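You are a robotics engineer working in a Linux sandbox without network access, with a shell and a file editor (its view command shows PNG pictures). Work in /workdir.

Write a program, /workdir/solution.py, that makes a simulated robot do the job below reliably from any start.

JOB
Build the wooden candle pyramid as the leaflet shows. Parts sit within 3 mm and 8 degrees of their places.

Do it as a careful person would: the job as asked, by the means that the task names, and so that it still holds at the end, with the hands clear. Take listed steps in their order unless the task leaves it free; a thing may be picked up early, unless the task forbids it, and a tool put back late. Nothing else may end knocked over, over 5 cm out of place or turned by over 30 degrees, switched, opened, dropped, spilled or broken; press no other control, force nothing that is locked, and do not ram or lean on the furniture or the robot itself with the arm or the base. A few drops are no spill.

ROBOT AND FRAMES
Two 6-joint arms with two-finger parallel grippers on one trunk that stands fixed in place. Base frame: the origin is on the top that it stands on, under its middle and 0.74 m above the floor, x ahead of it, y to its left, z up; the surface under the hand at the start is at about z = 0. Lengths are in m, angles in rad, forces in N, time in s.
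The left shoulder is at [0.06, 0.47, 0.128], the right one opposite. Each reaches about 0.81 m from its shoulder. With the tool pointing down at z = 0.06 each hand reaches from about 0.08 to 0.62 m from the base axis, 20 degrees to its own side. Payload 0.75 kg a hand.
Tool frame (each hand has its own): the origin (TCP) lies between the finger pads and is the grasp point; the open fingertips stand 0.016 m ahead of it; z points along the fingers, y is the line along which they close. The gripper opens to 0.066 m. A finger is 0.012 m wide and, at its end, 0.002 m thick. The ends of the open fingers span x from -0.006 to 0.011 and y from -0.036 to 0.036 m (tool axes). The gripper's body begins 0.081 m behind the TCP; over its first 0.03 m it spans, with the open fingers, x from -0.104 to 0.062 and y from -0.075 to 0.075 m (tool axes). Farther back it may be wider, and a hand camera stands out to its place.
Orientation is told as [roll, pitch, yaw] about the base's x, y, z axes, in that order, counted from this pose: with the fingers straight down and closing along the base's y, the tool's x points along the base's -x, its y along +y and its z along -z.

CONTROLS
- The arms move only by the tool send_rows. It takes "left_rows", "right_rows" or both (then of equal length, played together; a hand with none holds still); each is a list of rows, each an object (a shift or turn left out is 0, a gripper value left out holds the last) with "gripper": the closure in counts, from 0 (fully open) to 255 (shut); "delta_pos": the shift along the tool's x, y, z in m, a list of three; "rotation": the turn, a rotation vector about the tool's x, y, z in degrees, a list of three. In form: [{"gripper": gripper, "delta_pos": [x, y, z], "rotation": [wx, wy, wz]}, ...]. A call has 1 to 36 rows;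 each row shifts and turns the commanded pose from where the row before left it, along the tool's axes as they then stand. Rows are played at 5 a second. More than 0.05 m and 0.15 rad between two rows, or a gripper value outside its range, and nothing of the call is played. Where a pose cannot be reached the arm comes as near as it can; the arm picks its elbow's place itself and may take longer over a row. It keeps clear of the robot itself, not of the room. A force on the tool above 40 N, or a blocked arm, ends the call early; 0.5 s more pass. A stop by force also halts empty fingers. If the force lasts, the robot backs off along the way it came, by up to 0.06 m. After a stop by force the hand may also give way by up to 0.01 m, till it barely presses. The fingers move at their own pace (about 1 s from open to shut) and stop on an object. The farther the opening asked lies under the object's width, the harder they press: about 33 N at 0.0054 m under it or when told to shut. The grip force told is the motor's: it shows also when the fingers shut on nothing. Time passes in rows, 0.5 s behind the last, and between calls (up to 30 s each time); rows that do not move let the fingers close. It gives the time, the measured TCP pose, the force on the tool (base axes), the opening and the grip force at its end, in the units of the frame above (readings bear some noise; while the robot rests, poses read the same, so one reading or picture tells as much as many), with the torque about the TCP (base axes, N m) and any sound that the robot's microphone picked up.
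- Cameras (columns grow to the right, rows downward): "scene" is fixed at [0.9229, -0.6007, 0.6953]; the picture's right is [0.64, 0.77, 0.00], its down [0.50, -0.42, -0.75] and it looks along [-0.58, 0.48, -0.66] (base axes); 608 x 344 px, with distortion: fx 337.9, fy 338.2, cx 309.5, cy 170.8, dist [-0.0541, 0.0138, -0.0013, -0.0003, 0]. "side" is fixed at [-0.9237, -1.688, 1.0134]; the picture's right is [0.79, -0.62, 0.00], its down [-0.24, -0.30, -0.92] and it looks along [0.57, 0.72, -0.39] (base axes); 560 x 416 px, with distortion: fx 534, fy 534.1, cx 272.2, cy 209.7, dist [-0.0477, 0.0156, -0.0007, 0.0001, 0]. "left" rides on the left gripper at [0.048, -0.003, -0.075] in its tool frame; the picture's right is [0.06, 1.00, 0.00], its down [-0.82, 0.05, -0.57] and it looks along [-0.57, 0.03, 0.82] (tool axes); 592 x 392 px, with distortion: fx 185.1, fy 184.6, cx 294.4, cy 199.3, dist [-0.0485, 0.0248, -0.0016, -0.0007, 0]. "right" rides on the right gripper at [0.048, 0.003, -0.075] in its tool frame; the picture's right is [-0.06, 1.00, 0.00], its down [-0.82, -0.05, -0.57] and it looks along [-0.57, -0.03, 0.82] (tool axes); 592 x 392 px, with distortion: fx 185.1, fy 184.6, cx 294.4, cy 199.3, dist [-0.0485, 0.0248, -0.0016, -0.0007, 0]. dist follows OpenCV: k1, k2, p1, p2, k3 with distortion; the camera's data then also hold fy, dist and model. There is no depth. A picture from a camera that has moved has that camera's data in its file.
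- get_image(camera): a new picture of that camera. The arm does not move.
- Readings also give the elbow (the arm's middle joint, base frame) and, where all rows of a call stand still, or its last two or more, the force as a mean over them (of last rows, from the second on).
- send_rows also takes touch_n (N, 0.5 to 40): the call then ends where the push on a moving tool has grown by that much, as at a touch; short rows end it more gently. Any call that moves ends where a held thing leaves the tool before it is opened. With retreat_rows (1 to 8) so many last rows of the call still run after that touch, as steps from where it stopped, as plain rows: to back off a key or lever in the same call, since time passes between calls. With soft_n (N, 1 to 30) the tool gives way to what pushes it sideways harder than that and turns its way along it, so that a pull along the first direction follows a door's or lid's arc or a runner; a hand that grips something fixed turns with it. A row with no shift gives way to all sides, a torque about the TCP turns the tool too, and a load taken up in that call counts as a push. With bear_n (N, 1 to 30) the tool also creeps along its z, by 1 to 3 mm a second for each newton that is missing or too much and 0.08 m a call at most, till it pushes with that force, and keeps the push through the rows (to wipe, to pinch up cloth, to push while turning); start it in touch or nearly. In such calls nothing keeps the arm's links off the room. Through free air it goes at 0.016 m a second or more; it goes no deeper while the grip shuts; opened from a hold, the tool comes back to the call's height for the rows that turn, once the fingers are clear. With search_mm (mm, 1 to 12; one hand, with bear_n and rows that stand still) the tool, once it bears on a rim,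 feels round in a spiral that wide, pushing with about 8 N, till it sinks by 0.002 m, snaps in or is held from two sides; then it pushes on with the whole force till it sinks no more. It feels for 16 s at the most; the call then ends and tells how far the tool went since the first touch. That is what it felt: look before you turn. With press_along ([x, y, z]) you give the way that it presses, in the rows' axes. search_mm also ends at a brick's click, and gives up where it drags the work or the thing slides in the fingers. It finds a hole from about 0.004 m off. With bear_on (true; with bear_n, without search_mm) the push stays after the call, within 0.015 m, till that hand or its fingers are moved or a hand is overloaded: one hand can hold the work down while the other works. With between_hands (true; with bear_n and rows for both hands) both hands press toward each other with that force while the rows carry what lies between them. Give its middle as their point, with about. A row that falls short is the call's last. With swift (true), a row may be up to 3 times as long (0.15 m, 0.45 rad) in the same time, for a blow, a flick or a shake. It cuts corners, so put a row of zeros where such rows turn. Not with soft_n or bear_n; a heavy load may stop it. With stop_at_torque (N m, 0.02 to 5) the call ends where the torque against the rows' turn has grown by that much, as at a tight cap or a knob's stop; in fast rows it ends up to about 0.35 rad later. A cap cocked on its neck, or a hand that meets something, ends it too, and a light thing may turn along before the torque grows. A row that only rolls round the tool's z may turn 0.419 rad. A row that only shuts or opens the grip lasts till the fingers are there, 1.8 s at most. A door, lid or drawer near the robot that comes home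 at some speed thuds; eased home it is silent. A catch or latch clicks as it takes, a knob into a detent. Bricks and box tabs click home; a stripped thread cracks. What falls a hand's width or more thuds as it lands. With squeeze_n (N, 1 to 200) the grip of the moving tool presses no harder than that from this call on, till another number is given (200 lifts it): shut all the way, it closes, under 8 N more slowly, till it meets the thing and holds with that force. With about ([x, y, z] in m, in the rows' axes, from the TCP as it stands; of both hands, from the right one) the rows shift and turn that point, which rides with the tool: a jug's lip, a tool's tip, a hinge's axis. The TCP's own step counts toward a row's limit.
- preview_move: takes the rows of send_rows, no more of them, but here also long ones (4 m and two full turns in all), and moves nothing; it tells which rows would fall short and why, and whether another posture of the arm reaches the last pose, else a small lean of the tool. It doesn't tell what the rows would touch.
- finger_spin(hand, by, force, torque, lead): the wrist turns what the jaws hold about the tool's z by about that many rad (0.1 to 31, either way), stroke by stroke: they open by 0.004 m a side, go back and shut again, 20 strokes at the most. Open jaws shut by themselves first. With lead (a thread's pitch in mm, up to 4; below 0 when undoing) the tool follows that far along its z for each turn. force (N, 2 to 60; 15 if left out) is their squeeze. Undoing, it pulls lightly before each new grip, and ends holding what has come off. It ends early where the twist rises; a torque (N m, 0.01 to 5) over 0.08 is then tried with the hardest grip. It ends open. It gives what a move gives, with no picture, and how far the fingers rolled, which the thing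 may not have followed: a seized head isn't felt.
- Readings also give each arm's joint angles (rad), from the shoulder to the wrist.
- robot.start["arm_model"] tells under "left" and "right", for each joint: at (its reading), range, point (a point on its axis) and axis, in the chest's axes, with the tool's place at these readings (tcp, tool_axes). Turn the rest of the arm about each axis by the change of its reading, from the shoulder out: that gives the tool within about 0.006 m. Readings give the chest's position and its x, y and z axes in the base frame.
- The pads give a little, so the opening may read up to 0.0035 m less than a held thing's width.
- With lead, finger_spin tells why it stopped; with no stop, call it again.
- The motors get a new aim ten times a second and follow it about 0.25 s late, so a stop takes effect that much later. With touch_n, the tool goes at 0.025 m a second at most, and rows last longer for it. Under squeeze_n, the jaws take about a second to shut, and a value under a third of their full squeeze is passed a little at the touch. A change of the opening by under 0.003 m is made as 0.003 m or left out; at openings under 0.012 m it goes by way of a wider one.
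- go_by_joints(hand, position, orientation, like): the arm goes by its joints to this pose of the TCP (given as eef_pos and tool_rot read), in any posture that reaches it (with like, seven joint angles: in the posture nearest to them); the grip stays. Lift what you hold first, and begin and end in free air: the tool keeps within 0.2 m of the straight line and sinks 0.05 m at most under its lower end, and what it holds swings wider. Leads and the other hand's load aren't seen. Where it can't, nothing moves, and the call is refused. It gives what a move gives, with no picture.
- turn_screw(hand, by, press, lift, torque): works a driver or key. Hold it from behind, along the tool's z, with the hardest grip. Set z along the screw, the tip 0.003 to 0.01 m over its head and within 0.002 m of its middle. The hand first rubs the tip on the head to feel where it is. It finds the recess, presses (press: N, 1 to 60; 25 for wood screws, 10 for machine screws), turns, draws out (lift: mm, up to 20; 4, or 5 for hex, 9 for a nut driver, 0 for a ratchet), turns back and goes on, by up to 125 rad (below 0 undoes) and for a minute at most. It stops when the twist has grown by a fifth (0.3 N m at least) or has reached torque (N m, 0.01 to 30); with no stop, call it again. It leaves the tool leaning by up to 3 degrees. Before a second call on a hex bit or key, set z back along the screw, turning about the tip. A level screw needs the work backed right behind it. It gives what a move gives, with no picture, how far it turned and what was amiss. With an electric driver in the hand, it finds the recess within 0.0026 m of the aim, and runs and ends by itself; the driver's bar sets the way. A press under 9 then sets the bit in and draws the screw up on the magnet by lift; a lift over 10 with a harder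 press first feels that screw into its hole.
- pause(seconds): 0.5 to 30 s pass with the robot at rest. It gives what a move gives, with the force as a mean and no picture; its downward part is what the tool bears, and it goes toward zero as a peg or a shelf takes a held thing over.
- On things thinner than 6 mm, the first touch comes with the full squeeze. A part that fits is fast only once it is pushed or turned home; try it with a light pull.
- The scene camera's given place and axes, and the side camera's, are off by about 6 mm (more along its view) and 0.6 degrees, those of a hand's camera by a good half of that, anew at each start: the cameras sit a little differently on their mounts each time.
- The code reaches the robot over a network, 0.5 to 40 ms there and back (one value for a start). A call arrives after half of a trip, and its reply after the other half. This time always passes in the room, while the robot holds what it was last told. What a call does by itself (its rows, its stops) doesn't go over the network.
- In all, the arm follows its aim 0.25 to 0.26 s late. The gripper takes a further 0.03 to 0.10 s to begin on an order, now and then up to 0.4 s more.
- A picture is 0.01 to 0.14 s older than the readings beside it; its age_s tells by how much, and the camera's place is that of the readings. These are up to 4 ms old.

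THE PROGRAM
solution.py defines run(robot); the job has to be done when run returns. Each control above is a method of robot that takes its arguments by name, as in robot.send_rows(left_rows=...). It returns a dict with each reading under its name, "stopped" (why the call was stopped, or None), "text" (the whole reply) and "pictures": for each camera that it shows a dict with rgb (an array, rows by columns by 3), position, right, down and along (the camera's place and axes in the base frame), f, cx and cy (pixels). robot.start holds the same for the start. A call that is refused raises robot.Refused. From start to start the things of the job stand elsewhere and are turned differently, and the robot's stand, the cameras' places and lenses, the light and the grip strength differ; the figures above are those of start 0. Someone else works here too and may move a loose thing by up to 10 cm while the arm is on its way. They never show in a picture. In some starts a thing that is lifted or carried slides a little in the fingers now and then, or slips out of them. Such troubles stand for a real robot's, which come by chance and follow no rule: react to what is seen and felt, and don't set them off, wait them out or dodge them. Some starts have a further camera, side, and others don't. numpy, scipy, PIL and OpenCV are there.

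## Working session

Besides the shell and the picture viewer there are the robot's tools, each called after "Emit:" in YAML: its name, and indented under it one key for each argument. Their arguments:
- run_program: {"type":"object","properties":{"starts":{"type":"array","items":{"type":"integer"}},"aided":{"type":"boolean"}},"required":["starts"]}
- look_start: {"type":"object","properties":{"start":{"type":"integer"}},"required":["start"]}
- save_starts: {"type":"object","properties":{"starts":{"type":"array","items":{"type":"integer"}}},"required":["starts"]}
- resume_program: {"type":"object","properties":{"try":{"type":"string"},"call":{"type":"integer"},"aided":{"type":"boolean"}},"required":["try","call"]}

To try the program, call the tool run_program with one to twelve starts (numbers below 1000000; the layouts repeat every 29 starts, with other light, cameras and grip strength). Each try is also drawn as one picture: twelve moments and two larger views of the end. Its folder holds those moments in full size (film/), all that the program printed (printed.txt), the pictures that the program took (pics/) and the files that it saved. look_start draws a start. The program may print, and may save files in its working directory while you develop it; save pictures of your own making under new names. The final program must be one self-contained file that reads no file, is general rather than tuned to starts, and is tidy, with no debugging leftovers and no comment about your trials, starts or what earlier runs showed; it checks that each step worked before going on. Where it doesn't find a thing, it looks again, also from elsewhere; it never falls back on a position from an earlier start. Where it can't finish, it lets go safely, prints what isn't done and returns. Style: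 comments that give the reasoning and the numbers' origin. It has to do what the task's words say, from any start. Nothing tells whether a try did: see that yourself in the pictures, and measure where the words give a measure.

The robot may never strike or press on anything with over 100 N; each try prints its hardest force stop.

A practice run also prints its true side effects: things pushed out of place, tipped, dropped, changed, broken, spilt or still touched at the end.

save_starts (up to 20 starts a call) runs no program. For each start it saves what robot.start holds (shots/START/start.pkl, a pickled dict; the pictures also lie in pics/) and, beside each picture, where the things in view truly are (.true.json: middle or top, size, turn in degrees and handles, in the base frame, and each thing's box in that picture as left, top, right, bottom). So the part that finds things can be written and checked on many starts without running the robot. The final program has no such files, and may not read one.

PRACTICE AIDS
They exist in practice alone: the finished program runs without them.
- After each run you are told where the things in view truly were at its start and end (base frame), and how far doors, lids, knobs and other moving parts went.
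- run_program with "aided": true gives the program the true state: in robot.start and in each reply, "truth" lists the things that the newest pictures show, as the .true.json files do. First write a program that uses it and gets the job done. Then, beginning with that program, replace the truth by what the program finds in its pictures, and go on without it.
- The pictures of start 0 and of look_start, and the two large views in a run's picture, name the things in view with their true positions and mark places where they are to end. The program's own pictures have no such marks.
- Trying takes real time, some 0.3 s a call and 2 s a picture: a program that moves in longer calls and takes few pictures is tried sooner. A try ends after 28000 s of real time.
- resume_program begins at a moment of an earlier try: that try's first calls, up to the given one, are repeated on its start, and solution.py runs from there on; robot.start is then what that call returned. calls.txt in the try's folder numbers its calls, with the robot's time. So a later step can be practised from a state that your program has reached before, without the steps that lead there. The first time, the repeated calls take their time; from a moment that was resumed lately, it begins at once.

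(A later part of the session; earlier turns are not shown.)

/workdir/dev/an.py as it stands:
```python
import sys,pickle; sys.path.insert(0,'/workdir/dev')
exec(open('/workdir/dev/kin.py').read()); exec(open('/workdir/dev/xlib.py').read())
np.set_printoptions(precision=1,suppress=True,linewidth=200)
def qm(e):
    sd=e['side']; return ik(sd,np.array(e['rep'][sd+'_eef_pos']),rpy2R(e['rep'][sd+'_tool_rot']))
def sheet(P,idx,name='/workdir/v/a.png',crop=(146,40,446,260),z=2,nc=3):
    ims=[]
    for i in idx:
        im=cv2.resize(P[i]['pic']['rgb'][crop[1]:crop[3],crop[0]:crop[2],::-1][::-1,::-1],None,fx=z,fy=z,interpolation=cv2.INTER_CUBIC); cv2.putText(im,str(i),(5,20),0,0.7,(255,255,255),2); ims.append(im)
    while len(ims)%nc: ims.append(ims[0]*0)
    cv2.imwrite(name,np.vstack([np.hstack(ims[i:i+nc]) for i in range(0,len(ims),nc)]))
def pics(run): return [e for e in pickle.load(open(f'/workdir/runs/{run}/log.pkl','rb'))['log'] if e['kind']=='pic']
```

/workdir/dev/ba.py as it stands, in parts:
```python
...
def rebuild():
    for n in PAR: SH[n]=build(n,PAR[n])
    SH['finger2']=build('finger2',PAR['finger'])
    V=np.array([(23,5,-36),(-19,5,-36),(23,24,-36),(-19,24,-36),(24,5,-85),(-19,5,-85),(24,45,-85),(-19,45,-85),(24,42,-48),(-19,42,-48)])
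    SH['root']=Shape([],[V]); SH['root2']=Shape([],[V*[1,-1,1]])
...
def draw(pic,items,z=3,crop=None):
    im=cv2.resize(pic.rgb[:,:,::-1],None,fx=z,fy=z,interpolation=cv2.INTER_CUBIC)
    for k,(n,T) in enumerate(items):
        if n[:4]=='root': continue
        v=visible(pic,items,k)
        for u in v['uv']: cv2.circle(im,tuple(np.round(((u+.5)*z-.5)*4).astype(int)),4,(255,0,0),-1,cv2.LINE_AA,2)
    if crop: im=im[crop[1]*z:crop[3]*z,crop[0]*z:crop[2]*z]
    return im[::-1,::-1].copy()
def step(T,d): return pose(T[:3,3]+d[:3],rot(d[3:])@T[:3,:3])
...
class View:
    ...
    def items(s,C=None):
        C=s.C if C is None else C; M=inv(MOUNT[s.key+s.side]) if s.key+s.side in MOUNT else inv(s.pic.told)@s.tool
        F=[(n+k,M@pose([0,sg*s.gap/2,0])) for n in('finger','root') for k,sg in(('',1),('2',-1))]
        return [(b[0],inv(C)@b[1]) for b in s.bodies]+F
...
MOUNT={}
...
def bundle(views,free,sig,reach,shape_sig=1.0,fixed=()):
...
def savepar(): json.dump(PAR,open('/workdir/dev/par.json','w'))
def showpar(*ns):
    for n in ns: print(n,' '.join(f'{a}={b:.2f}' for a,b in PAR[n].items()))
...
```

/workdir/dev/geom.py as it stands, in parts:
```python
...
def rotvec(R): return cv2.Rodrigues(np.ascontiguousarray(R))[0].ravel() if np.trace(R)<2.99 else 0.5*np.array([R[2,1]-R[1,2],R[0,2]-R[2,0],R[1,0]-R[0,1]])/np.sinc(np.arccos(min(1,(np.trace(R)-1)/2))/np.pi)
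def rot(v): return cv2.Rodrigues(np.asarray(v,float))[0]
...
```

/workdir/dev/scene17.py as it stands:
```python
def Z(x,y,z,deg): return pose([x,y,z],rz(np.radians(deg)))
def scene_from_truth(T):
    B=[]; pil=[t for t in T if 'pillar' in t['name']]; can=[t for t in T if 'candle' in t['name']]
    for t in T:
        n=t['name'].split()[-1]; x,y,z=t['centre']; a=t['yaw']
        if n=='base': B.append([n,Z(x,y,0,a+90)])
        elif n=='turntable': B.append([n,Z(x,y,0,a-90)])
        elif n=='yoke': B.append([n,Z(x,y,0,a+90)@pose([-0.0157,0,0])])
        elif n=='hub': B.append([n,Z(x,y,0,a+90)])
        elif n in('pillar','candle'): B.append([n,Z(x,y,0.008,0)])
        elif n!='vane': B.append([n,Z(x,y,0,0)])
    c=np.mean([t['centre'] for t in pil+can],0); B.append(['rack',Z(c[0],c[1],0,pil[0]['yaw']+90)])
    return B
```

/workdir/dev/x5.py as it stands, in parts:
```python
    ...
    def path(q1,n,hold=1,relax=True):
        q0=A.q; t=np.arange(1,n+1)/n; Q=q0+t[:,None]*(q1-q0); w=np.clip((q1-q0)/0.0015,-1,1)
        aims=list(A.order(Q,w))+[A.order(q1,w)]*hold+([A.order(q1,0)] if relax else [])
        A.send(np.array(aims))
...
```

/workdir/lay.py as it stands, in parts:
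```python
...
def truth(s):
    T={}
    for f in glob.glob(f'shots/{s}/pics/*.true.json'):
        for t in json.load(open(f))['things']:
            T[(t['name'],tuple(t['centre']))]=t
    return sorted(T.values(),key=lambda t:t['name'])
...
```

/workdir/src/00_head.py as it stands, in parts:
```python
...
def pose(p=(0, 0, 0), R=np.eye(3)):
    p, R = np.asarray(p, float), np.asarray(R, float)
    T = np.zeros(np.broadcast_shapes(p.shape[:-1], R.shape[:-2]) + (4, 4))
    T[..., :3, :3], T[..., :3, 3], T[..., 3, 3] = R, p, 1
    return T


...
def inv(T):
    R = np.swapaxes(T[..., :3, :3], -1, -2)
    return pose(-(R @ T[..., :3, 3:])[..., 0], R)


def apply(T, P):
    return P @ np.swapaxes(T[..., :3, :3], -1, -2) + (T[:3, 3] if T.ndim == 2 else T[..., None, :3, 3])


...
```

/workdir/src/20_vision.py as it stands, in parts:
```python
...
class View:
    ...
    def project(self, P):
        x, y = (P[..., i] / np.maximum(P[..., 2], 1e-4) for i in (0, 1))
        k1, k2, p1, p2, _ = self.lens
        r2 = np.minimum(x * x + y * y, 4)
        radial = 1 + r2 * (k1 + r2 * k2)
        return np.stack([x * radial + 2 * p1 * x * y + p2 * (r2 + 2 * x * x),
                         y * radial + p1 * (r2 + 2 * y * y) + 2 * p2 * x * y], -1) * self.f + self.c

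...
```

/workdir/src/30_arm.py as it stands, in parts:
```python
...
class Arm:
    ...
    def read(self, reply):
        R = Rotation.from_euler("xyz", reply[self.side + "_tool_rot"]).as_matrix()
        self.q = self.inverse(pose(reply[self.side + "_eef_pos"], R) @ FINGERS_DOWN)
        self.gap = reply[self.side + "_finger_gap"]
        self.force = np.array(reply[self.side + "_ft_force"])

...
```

```bash
cd /workdir && cat > dev/m7.py <<'E'
exec(open('/workdir/dev/ba.py').read()); exec(open('/workdir/dev/scene17.py').read())
sys.path.insert(0,'/workdir'); import lay
from scipy.optimize import least_squares
D=pickle.load(open('dev/D17.pkl','rb')); Cs,Bn,M=pickle.load(open('dev/C17c.pkl','rb'))
MOUNT.update(M)
def model(x,sd,q): return pose(x[6:9],rot(x[9:12]))@pose(*fk(sd,q+x[:6]))@step(M['a'+sd],x[12:])
X={}
for sd in('left','right'):
  S=[d for i,d in enumerate(D) if d[0]==sd and i not in(48,58,46,44)]
  Ws=[np.linalg.cholesky(np.linalg.inv(np.linalg.inv(d[3]/4+np.eye(6))+np.diag([2e-4**2]*3+[1e-3**2]*3))).T for d in S]
  def f(x):
    o=[]
    for d,W in zip(S,Ws):
        C=model(x,sd,d[1]); o.append(W@np.r_[d[2][:3,3]-C[:3,3],rotvec(d[2][:3,:3]@C[:3,:3].T)])
    return np.r_[np.concatenate(o),x/np.r_[[.05]*6,[.01]*12]]
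  X[sd]=least_squares(f,np.zeros(18),x_scale=0.01).x; print(sd,len(S),X[sd]*1e3)
def mk(e,B):
    v=View(e,B,'a'); v.C=model(X[v.side],v.side,qm(dict(side=v.side,rep=e['rep']))); v.C0=v.C.copy(); v.ps=(0.0008,0.003); return v
P7=pics('007_start17'); P8=pics('008_start17')
def tile(ims,nc=3,name='/workdir/v/a.png'):
    while len(ims)%nc: ims.append(ims[0]*0)
    cv2.imwrite(name,np.vstack([np.hstack(ims[i:i+nc]) for i in range(0,len(ims),nc)]))
def show(V,name='/workdir/v/a.png',crop=(176,50,416,230),z=2.5,nc=3):
    tile([cv2.resize(draw(v.pic,v.items(),3,crop),None,fx=z/3,fy=z/3,interpolation=cv2.INTER_AREA) for v in V],nc,name)
if __name__=='__main__' and len(sys.argv)>1 and sys.argv[1]=='t':
  for t in lay.truth(17):
    if 'vane' in t['name']: print(t)
  for i in range(64,85): print(i,P7[i]['tag'],P7[i]['cam'])
E
python3 dev/m7.py t
```

```text
left 46 [ 11.2  -8.6   5.5 -30.5  10.   -9.7   2.3   2.9   0.5   1.2   6.7  -0.5  -1.9   0.1   1.7   0.9   2.2  -0.4]
right 9 [ 15.7   7.2  -8.2 -40.7 -37.2  10.7  -8.6   0.9   0.9  -2.6   1.5  -3.4  -1.7  -0.    3.   -1.3  -0.3   0.4]
{'name': 'vane hub', 'centre': [0.263, -0.345, 0.024], 'size': [0.062, 0.062, 0.048], 'yaw': -179.0, 'tilt': 0, 'foot_top_z': [0.0, 0.048]}
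{'name': 'wooden vane', 'centre': [0.468, -0.105, 0.026], 'size': [0.09, 0.036, 0.036], 'yaw': -1.0, 'tilt': 0, 'foot_top_z': [0.008, 0.045], 'box': [145, 167, 170, 218]}
{'name': 'wooden vane', 'centre': [0.559, -0.265, 0.011], 'size': [0.09, 0.036, 0.036], 'yaw': -36.0, 'tilt': 85, 'foot_top_z': [-0.016, 0.038]}
{'name': 'wooden vane', 'centre': [0.068, -0.215, 0.011], 'size': [0.09, 0.036, 0.036], 'yaw': -146.0, 'tilt': 85, 'foot_top_z': [-0.016, 0.038]}
64 vane hub right
65 vane hub right
66 wooden vane right
67 wooden vane right
68 wooden vane right
69 wooden vane right
70 wooden vane right
71 wooden vane right
72 wooden vane right
73 wooden vane right
74 wooden vane right
75 wooden vane right
76 wooden vane right
77 wooden vane right
78 wooden vane right
79 wooden vane right
80 wooden vane right
81 wooden vane right
82 wooden vane right
83 wooden vane right
84 wooden vane right
```

```bash
cd /workdir && cat > dev/m8.py <<'E'
exec(open('/workdir/dev/m7.py').read())
PAR['vane'].update(pz=18); rebuild()
def lying(x,y,yaw,sg): return Z(x,y,0.011,yaw)@pose(R=ry(-0.17)@rx(sg*np.radians(85)))@pose([-0.0405,0,0])
v1=['vane',Z(0.4275,-0.105,0.026,-1)]; rail=['rail',Z(0.4275,-0.230,0,-1)]
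v2=['vane',lying(.559,-.265,-36,-1)]; v3=['vane',lying(.068,-.215,-146,1)]
hub=['hub',Z(0.26,-0.44,0,0)]
V=[mk(P7[i],[v1,rail]) for i in range(66,72)]+[mk(P7[i],[v2]) for i in range(72,78)]+[mk(P7[i],[v3]) for i in range(78,85)]
if __name__=='__main__' and sys.argv[1]=='a':
  show([V[i] for i in(0,2,4,6,8,10,12,14,16)])
E
python3 dev/m8.py a
```

```text
left 46 [ 11.2  -8.6   5.5 -30.5  10.   -9.7   2.3   2.9   0.5   1.2   6.7  -0.5  -1.9   0.1   1.7   0.9   2.2  -0.4]
right 9 [ 15.7   7.2  -8.2 -40.7 -37.2  10.7  -8.6   0.9   0.9  -2.6   1.5  -3.4  -1.7  -0.    3.   -1.3  -0.3   0.4]
```

View /workdir/v/a.png

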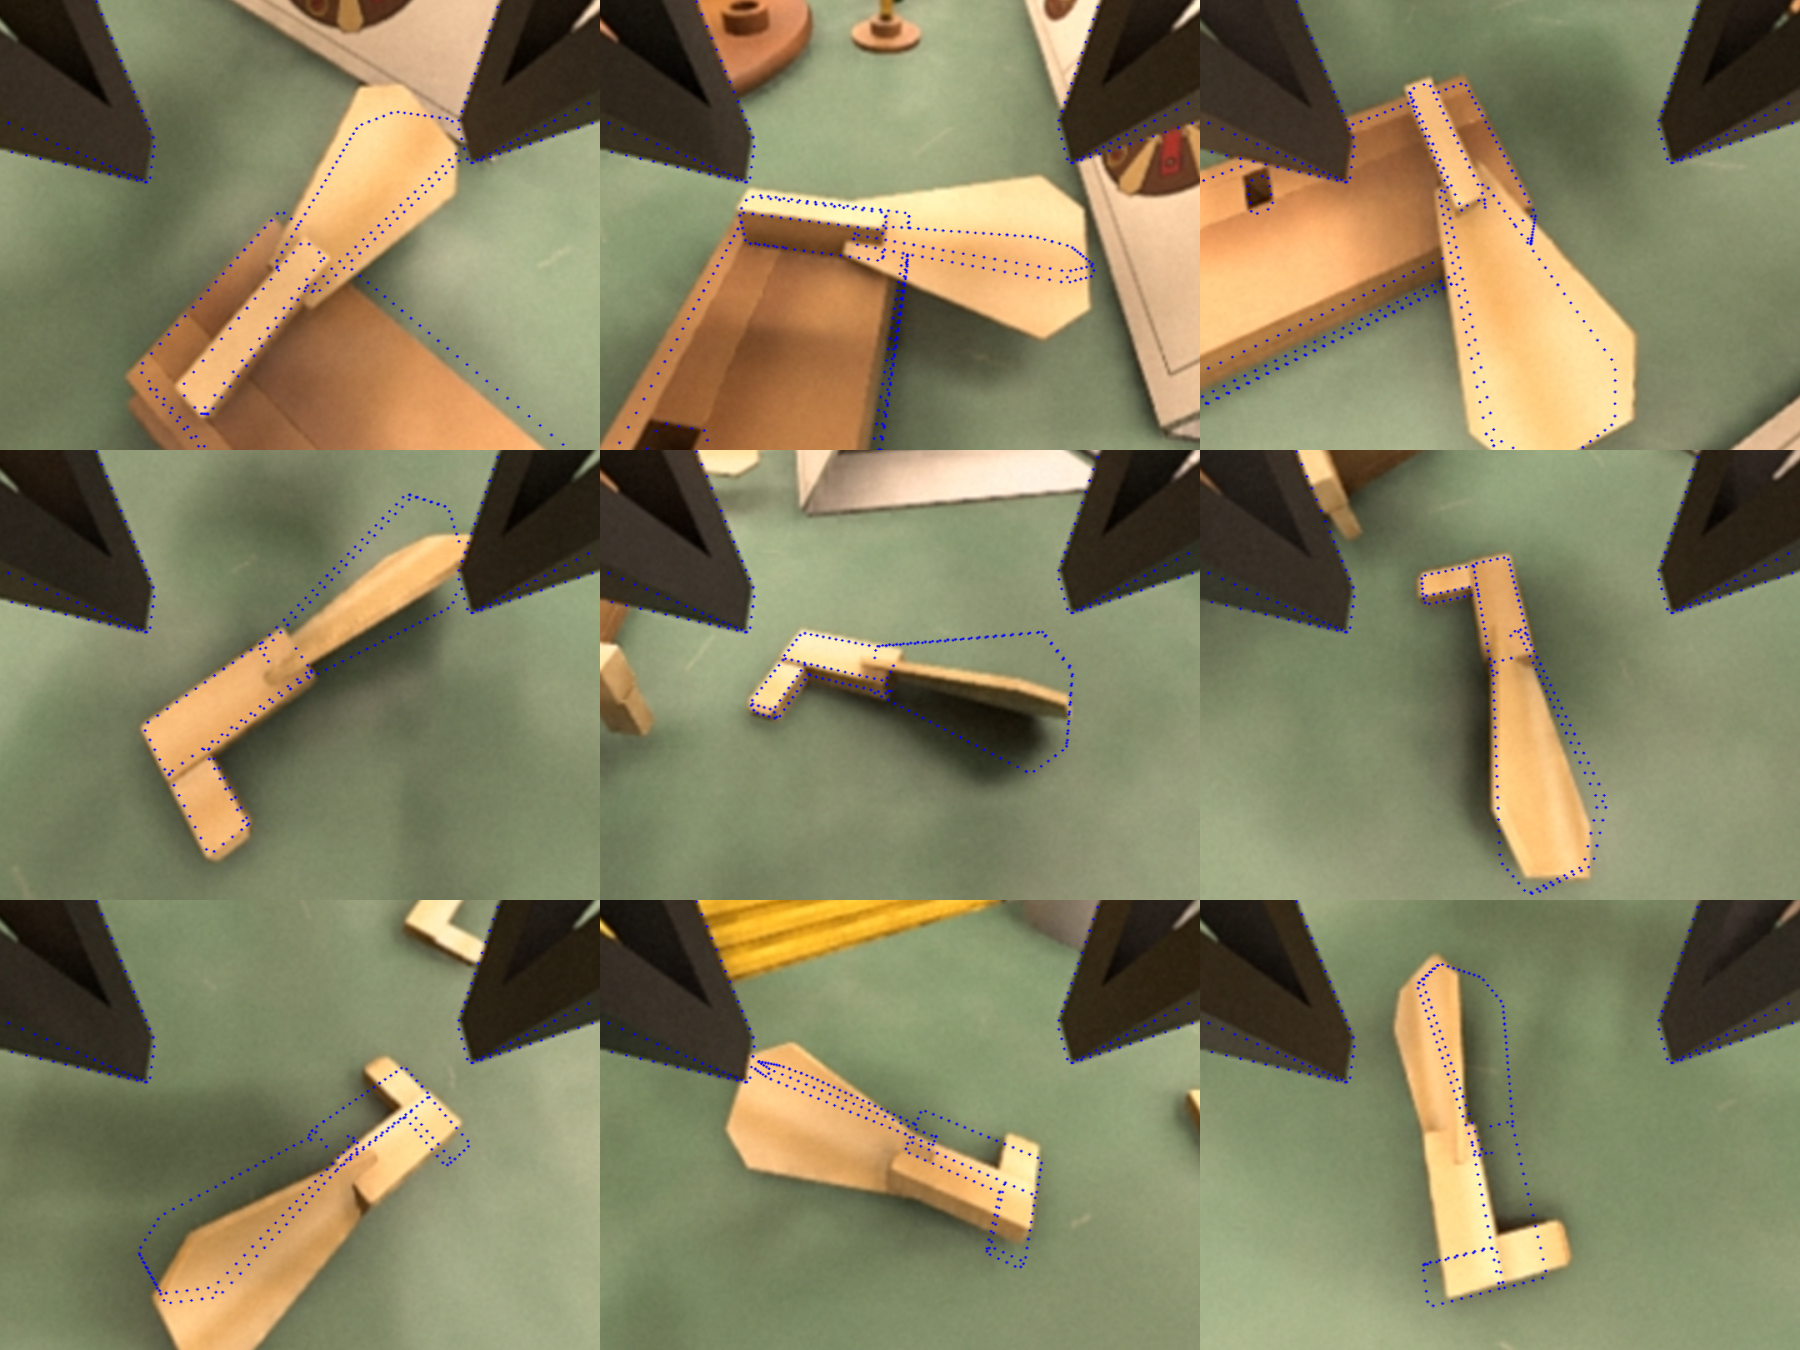

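```bash
cd /workdir && sed -i 's/PAR\[.vane.\].update(pz=18); rebuild()/PAR["vane"].update(pz=18,tw=30,bw1=20.5); PAR["rail"].update(x0=-13,x1=34,px0=-16,px1=34); rebuild()/; s/-146,1)/-146,-1)/' dev/m8.py && cat >> dev/m8.py <<'E'
if __name__=='__main__' and sys.argv[1]=='b':
  VR=[mk(P8[i],[v1,rail]) for i in range(18,25)]
  for v in V+VR: v.ps=(0.002,0.01)
  for sig,reach in((5,10),(4,8),(3,6),(3,6),(2,5),(2,5),(1.5,4),(1.2,3),(1,3),(1,3),(0.8,3),(0.8,3)):
    st=bundle(V+VR,['vane','rail'] if sig<4 else [],sig,reach,fixed=[('rail','h'),('rail','ph'),('vane','x0')])
  print(st); showpar('vane','rail')
  for b in(v1,v2,v3,rail): print(b[1][:3,3]*1e3,Rot.from_matrix(b[1][:3,:3]).as_euler('xyz',degrees=True))
  savepar()
  show([V[i] for i in(0,2,4,6,8,10,12,14,16)]+VR[:5:2])
E
python3 dev/m8.py b
```

```text
left 46 [ 11.2  -8.6   5.5 -30.5  10.   -9.7   2.3   2.9   0.5   1.2   6.7  -0.5  -1.9   0.1   1.7   0.9   2.2  -0.4]
right 9 [ 15.7   7.2  -8.2 -40.7 -37.2  10.7  -8.6   0.9   0.9  -2.6   1.5  -3.4  -1.7  -0.    3.   -1.3  -0.3   0.4]
{'vane': (0.67, 0.24), 'rail': (0.62, 0.17)}
vane px=5.10 py=2.41 pz=16.98 x0=-4.50 x1=33.90 w=3.88 h=13.82 b0=24.10 bw0=7.11 b1=74.08 bw1=19.99 b2=85.03 bw2=12.15 bt=0.48 tw=28.65 bz=8.15
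rail x0=-12.04 x1=35.98 L=141.01 h=26.00 px0=-13.34 px1=35.64 ph=8.00 pL=140.85 sx=5.48 sy=3.31
[ 427.7 -105.7   26.1] [-0.4 -0.5 -1.8]
[ 525.4 -242.7    4.6] [-84.4  -8.6 -35.9]
[  99.5 -193.     6.2] [ -83.6   -9.1 -146. ]
[ 424.5 -230.7    0. ] [ 0.  -0.  -1.5]
```

View /workdir/v/a.png

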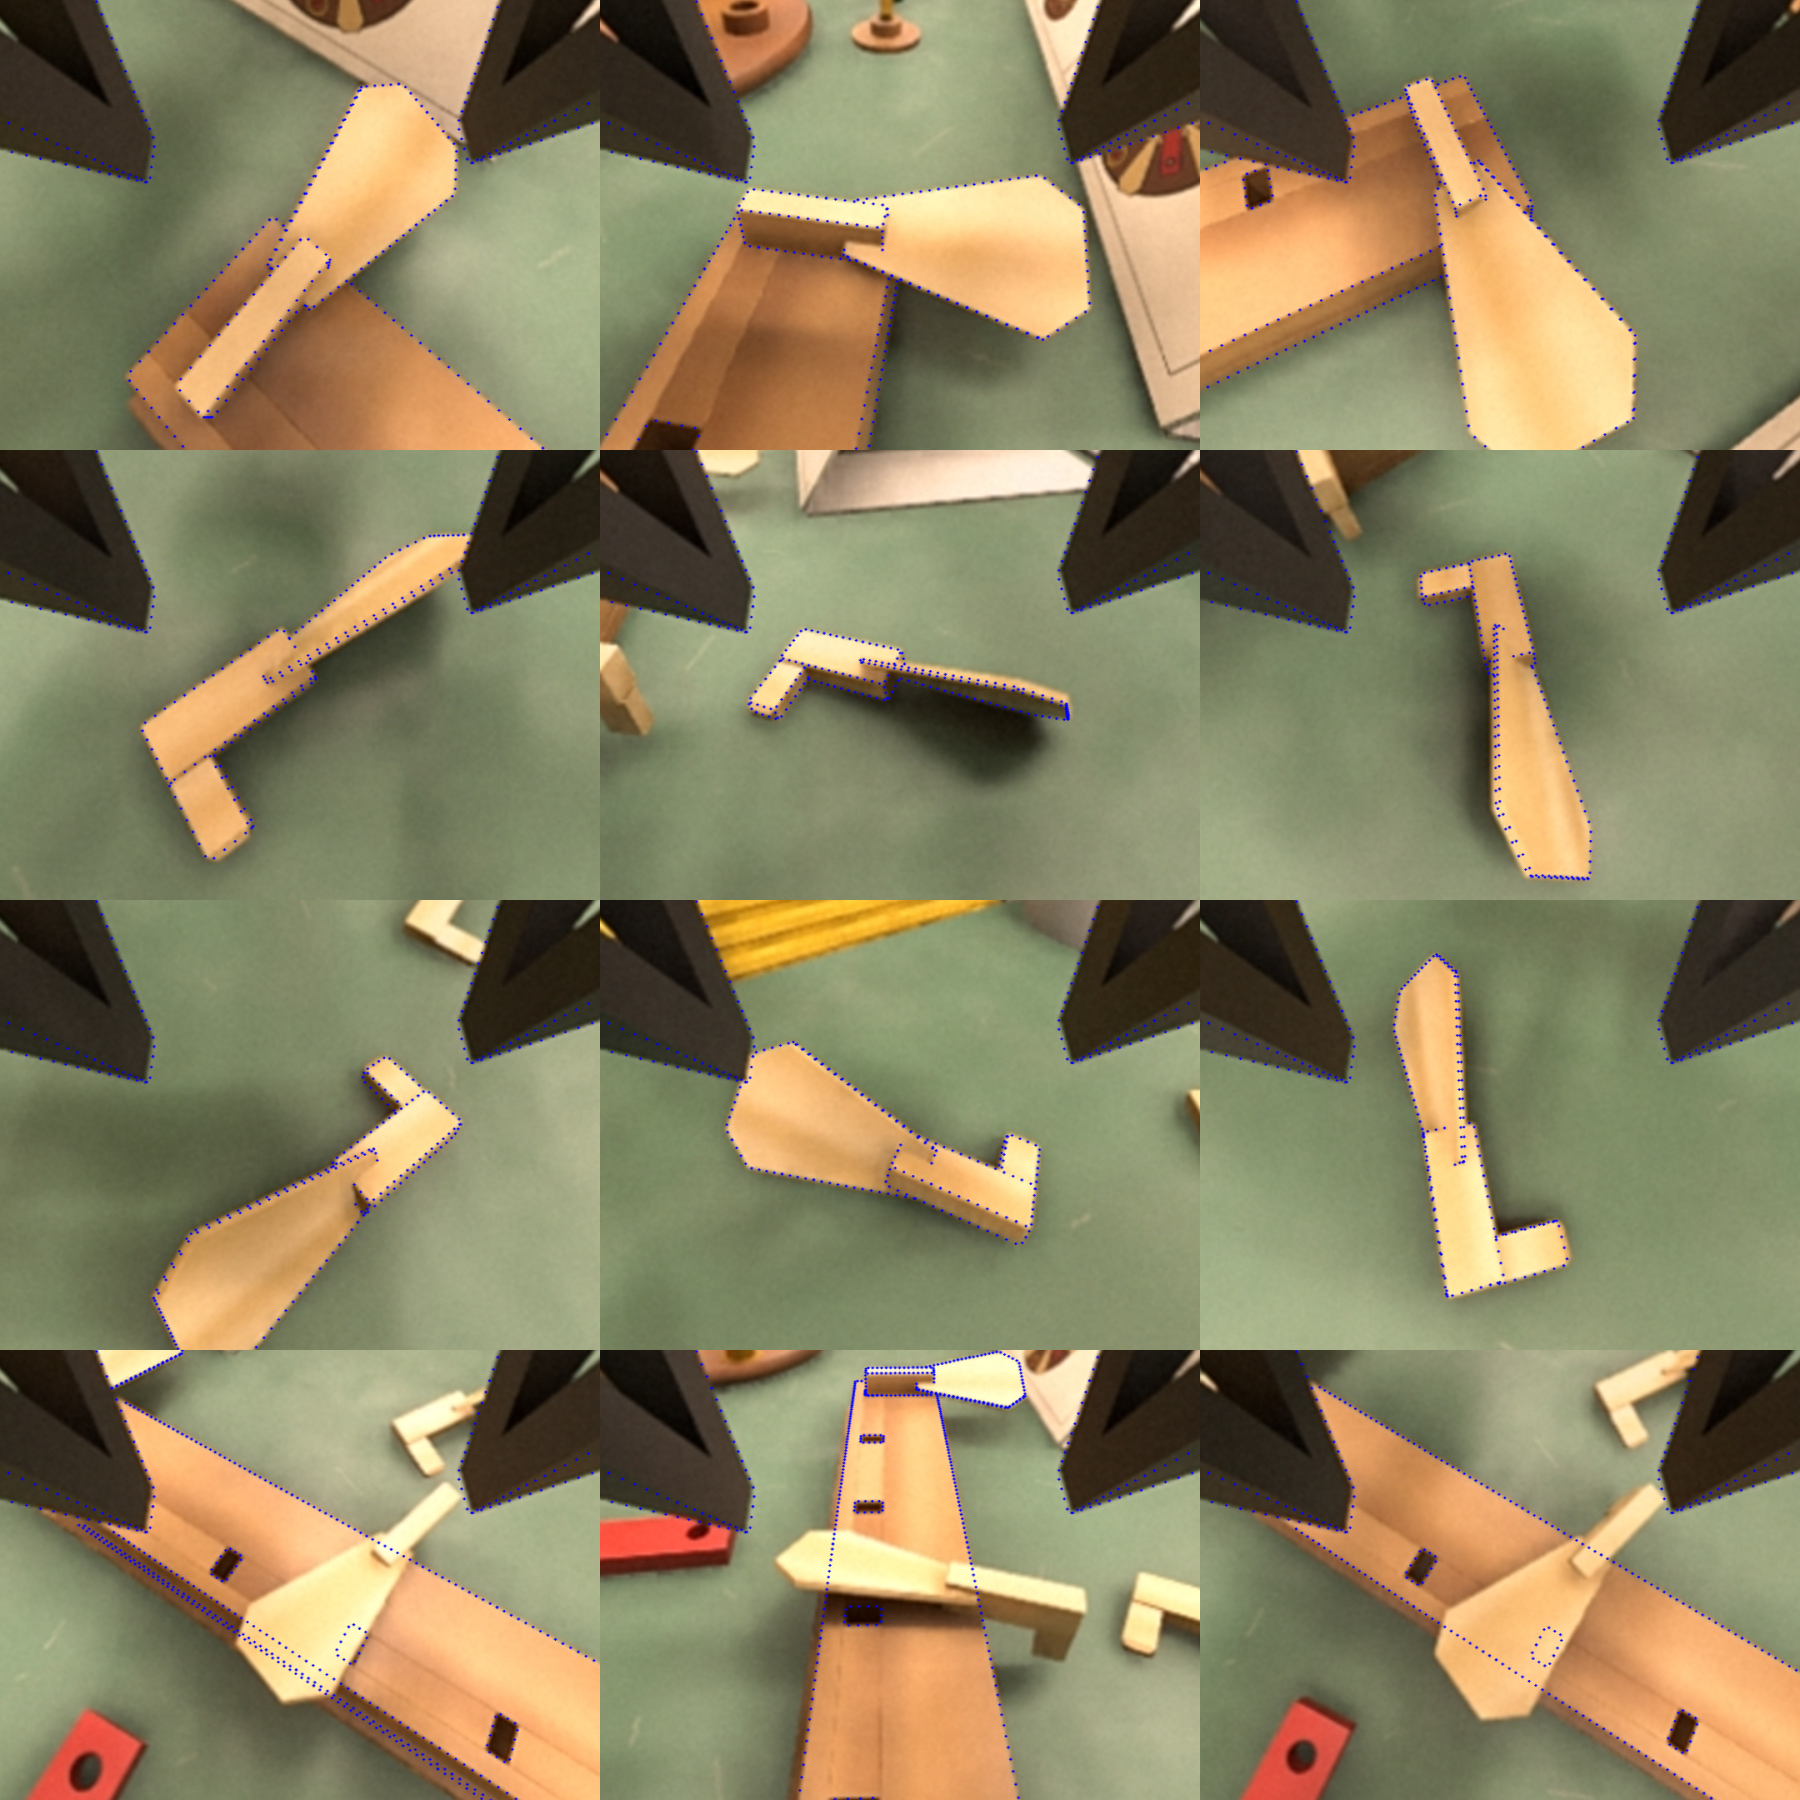

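```bash
cd /workdir && cat >> dev/m8.py <<'E'
if __name__=='__main__' and sys.argv[1]=='c':
  PAR['vane'].update(px=5,x0=-5,x1=34,pz=17,h=14,w=4,bt=1.3,bz=7.2,tw=30,b0=24,bw0=7,b1=74,bw1=20,b2=85,bw2=12); rebuild()
  PAR['rail'].update(x0=-12,x1=36,px0=-16,px1=36); rebuild()
  VR=[mk(P8[i],[v1,rail]) for i in range(18,25)]
  for v in V+VR: v.ps=(0.002,0.01)
  for sig,reach in((5,10),(4,8),(3,6),(3,6),(2,5),(2,5),(1.5,4),(1.2,3),(1,3),(1,3),(0.8,3),(0.8,3)):
    st=bundle(V+VR,['vane','rail'] if sig<2 else [],sig,reach,fixed=[('rail','h'),('rail','ph'),('vane','x0'),('vane','bt')])
  print(st); showpar('vane','rail')
  for b in(v1,v2,v3,rail): print(b[1][:3,3]*1e3,Rot.from_matrix(b[1][:3,:3]).as_euler('xyz',degrees=True))
  savepar()
  ims=[cv2.resize(P7[i]['pic']['rgb'][y:y+60,x:x+80,::-1][::-1,::-1],None,fx=7,fy=7,interpolation=cv2.INTER_CUBIC) for i,x,y in((72,295,55),(74,310,115),(82,245,55))]
  hub=['hub',Z(0.26,-0.44,0,0),Z(0.26,-0.44,0,0),[0.01,0.01,2e-5,1e-4,1e-4,0.3]]
  VH=[mk(P8[i],[hub]) for i in (9,11,12,13,14,15,16,17)]
  star=['star',Z(0.45,0.10,0.004,90)]; hold=['holder',Z(0.45,0.10,0,0)]
  VS=[mk(P8[i],[star,hold]) for i in range(25,29)]
  tile(ims+[cv2.resize(draw(v.pic,v.items(),3,(176,50,416,230)),(560,420)) for v in VH[:3]+VS[:3]])
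E
python3 dev/m8.py c
```

```text
left 46 [ 11.2  -8.6   5.5 -30.5  10.   -9.7   2.3   2.9   0.5   1.2   6.7  -0.5  -1.9   0.1   1.7   0.9   2.2  -0.4]
right 9 [ 15.7   7.2  -8.2 -40.7 -37.2  10.7  -8.6   0.9   0.9  -2.6   1.5  -3.4  -1.7  -0.    3.   -1.3  -0.3   0.4]
{'vane': (0.67, 0.22), 'rail': (0.58, 0.2)}
vane px=5.17 py=2.38 pz=16.37 x0=-5.00 x1=33.66 w=3.83 h=13.97 b0=23.87 bw0=6.99 b1=73.83 bw1=19.90 b2=84.66 bw2=12.00 bt=1.30 tw=28.51 bz=8.14
rail x0=-12.02 x1=35.98 L=141.02 h=26.00 px0=-13.94 px1=35.74 ph=8.00 pL=140.81 sx=5.48 sy=3.33
[ 428.2 -105.4   26. ] [ 0.2 -0.1 -1.7]
[ 525.9 -243.     4.3] [-85.4  -9.3 -36.2]
[  99.2 -193.1    6.5] [ -85.7   -9.1 -145.9]
[ 424.6 -230.6    0. ] [ 0.   0.  -1.6]
```

View /workdir/v/a.png

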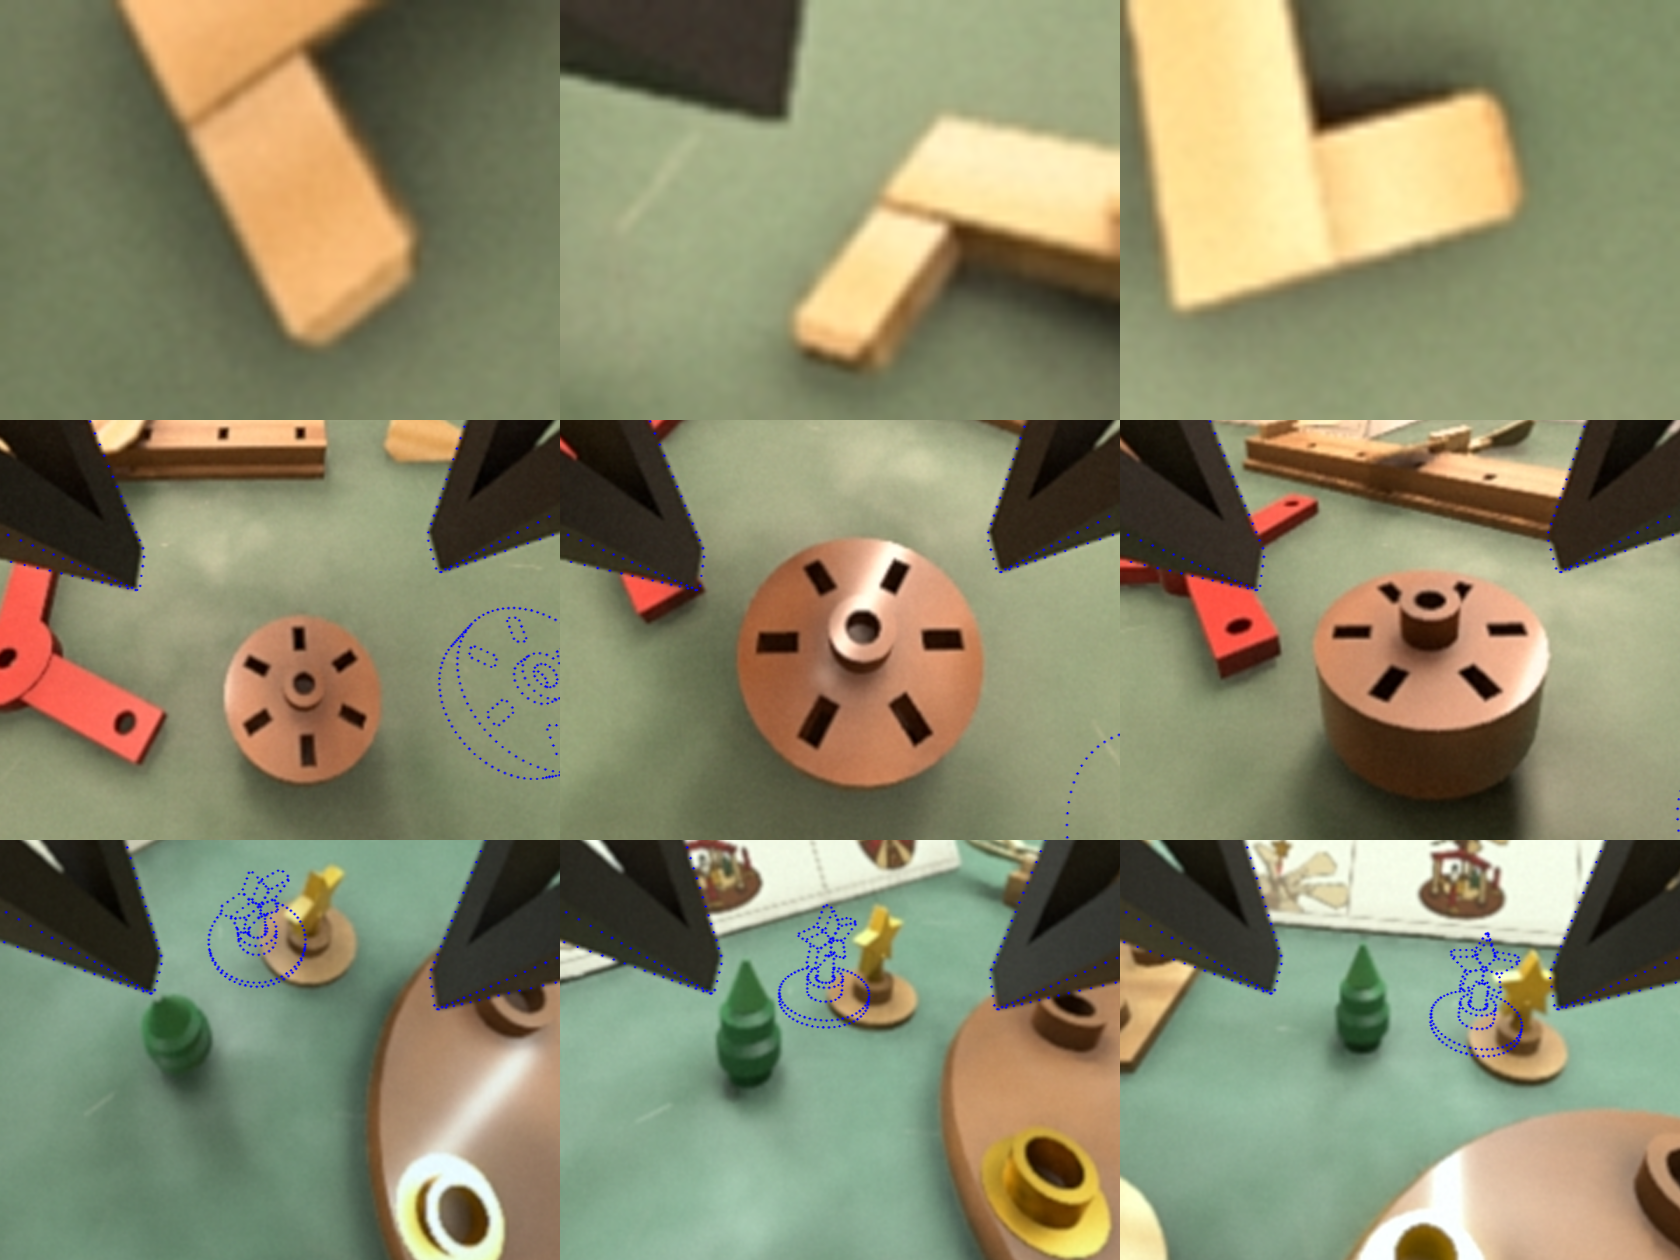

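```bash
cd /workdir && cat >> dev/m8.py <<'E'
if __name__=='__main__' and sys.argv[1]=='d':
  hub=['hub',Z(0.263,-0.345,0,0),Z(0.263,-0.345,0,0),[0.01,0.01,2e-5,1e-4,1e-4,0.3]]
  VH=[mk(P8[i],[hub]) for i in (9,11,12,13,14,15,16,17)]
  for v in VH: v.ps=(0.002,0.01)
  for sig,reach in((5,10),(4,8),(3,6),(3,6),(2,5),(2,5),(1.5,4),(1.2,3),(1,3),(1,3),(0.8,3),(0.8,3)):
    st=bundle(VH,['hub'] if sig<4 else [],sig,reach,fixed=[('hub','R'),('hub','H')])
  print(st); showpar('hub'); print(hub[1][:3,3])
  star=['star',Z(0.435,0.081,0.004,45)]; hold=['holder',Z(0.435,0.081,0,0)]
  VS=[mk(P8[i],[star,hold]) for i in range(25,29)]
  for sig,reach in((5,10),(4,8),(3,6),(3,6),(2,5),(2,5),(1.5,4),(1.2,3),(1,3),(1,3),(0.8,3),(0.8,3)):
    st=bundle(VS,['star','holder'] if sig<4 else [],sig,reach)
  print(st); showpar('star','holder')
  for b in(star,hold): print(b[1][:3,3]*1e3,Rot.from_matrix(b[1][:3,:3]).as_euler('xyz',degrees=True))
  savepar()
  ims=[cv2.resize(draw(v.pic,v.items(),3,(206,60,386,200)),(540,420)) for v in VH[1:5]]
  for v in VS:
    u=v.pic.project(apply(inv(v.C),hold[1][:3,3]+[0,0,.02])).astype(int); ims.append(draw(v.pic,v.items(),7,(u[0]-38,u[1]-30,u[0]+39,u[1]+30))); ims[-1]=cv2.resize(ims[-1],(540,420))
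  tile(ims,4)
E
python3 dev/m8.py d
```

```text
left 46 [ 11.2  -8.6   5.5 -30.5  10.   -9.7   2.3   2.9   0.5   1.2   6.7  -0.5  -1.9   0.1   1.7   0.9   2.2  -0.4]
right 9 [ 15.7   7.2  -8.2 -40.7 -37.2  10.7  -8.6   0.9   0.9  -2.6   1.5  -3.4  -1.7  -0.    3.   -1.3  -0.3   0.4]
{'hub': (0.68, 0.15)}
hub R=31.00 z0=15.82 h=37.92 br=7.95 bi=4.10 H=48.00 s0=15.93 s1=26.15 sw=2.60
[ 0.3 -0.3  0. ]
{'star': (0.16, 0.56), 'holder': (0.65, 0.2)}
star sr=3.59 cz=30.88 R=16.56 r=8.08 t=2.13
holder R=21.96 h=4.32 ro=9.71 ri=4.31 H=13.18
[434.3  82.8   4.9] [ 1.5 -0.7 45.2]
[434.7  82.3  -0. ] [-0. -0.  0.]
```

View /workdir/v/a.png

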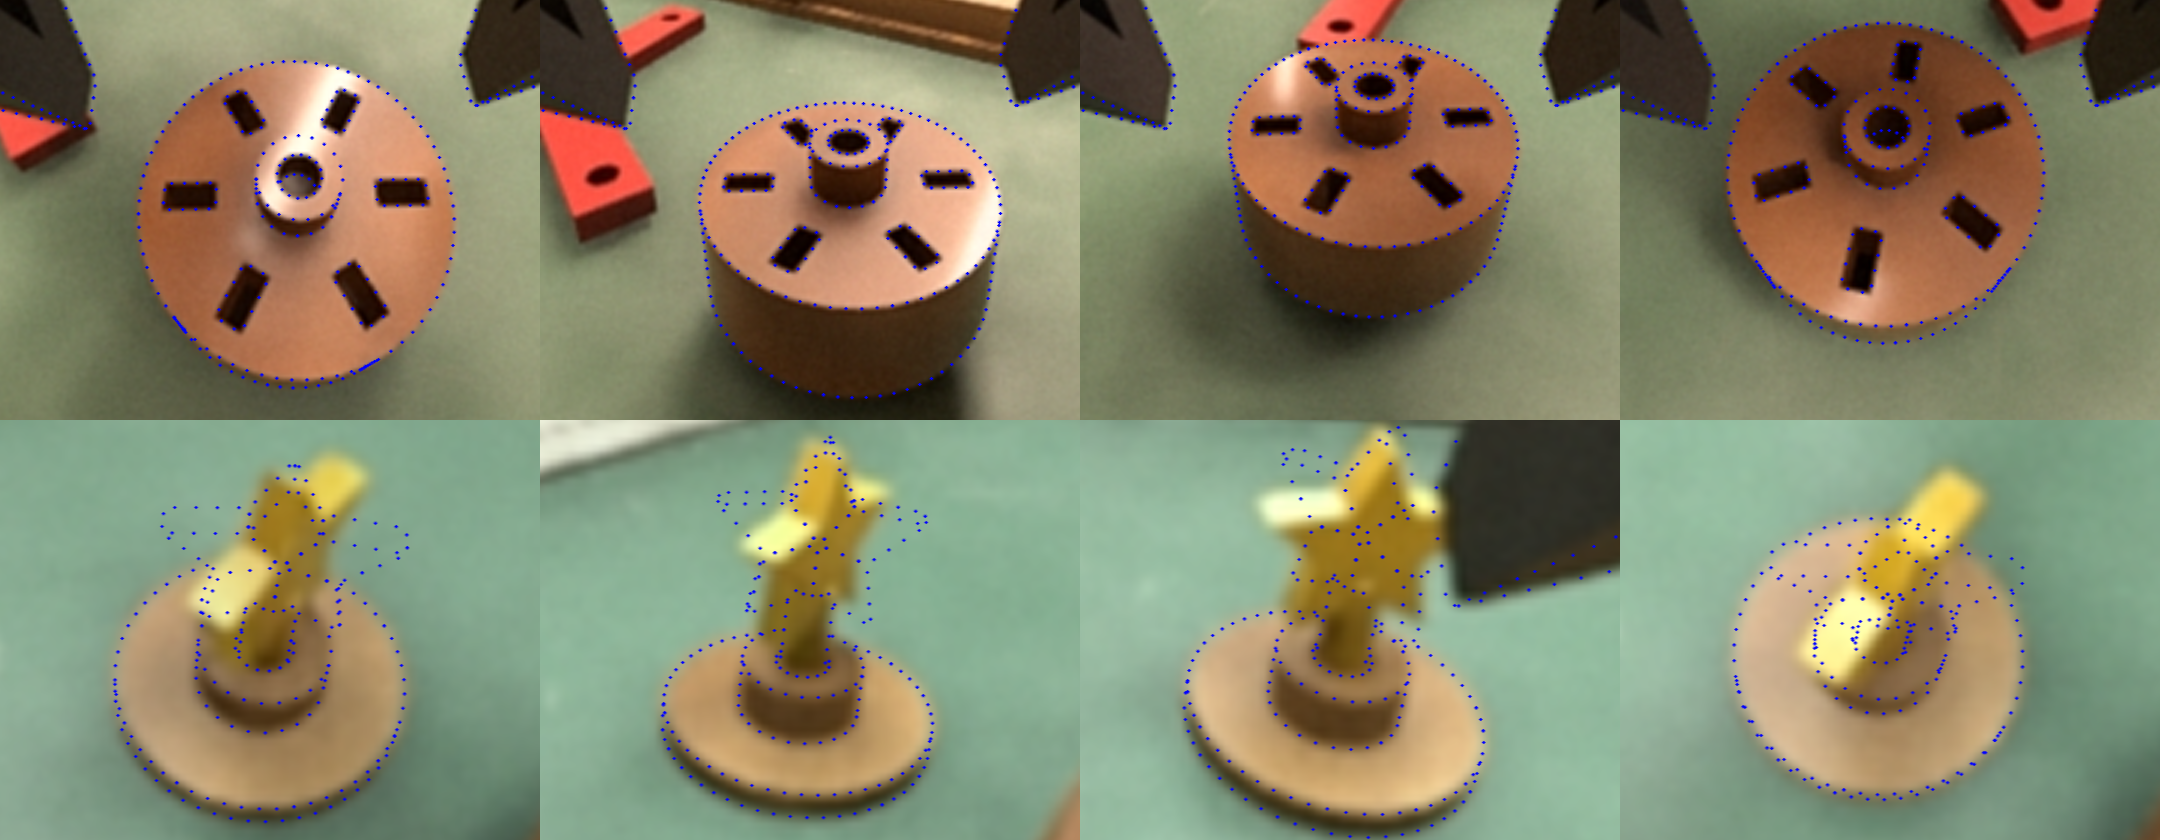

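```bash
cd /workdir && cat >> dev/m8.py <<'E'
if __name__=='__main__' and sys.argv[1]=='e':
  best=None
  for yaw in (-80,-65,-50,-35):
    PAR['star'].update(sr=3.6,cz=30,R=17.5,r=8,t=4); rebuild()
    star=['star',Z(0.4347,0.0823,0.004,yaw)]; hold=['holder',Z(0.4347,0.0823,0,0)]
    VS=[mk(P8[i],[star,hold]) for i in range(25,29)]
    for sig,reach in((5,10),(4,8),(3,6),(3,6),(2,5),(2,5),(1.5,4),(1.2,3),(1,3),(1,3),(0.8,3),(0.8,3)):
      st=bundle(VS,['star'] if sig<4 else [],sig,reach)
    print(yaw,st); showpar('star'); print(star[1][:3,3]*1e3,Rot.from_matrix(star[1][:3,:3]).as_euler('xyz',degrees=True))
    if best is None or st['star'][0]>best[0]: best=(st['star'][0],VS,dict(PAR['star']))
  VS=best[1]; PAR['star'].update(best[2]); rebuild(); savepar(); ims=[]
  for v in VS:
    u=v.pic.project(apply(inv(v.C),hold[1][:3,3]+[0,0,.02])).astype(int); ims.append(draw(v.pic,v.items(),7,(u[0]-38,u[1]-30,u[0]+39,u[1]+30))); ims[-1]=cv2.resize(ims[-1],(540,420))
  tile(ims,4)
E
python3 dev/m8.py e
```

```text
left 46 [ 11.2  -8.6   5.5 -30.5  10.   -9.7   2.3   2.9   0.5   1.2   6.7  -0.5  -1.9   0.1   1.7   0.9   2.2  -0.4]
right 9 [ 15.7   7.2  -8.2 -40.7 -37.2  10.7  -8.6   0.9   0.9  -2.6   1.5  -3.4  -1.7  -0.    3.   -1.3  -0.3   0.4]
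-80 {'star': (0.49, 0.27), 'holder': (0.67, 0.19)}
star sr=3.73 cz=30.40 R=16.77 r=7.51 t=3.29
[434.9  82.5   4.3] [  0.2   0.  -78.2]
-65 {'star': (0.49, 0.27), 'holder': (0.67, 0.19)}
star sr=3.73 cz=30.42 R=16.78 r=7.50 t=3.30
[434.9  82.5   4.3] [  0.2   0.  -78. ]
-50 {'star': (0.28, 0.4), 'holder': (0.65, 0.2)}
star sr=4.31 cz=29.98 R=17.57 r=7.44 t=4.97
[433.1  83.1   4. ] [  0.8   2.5 -49.3]
-35 {'star': (0.24, 0.4), 'holder': (0.65, 0.2)}
star sr=3.65 cz=29.49 R=17.97 r=9.55 t=4.54
[433.7  82.8   3.8] [  0.9   3.7 -44. ]
```

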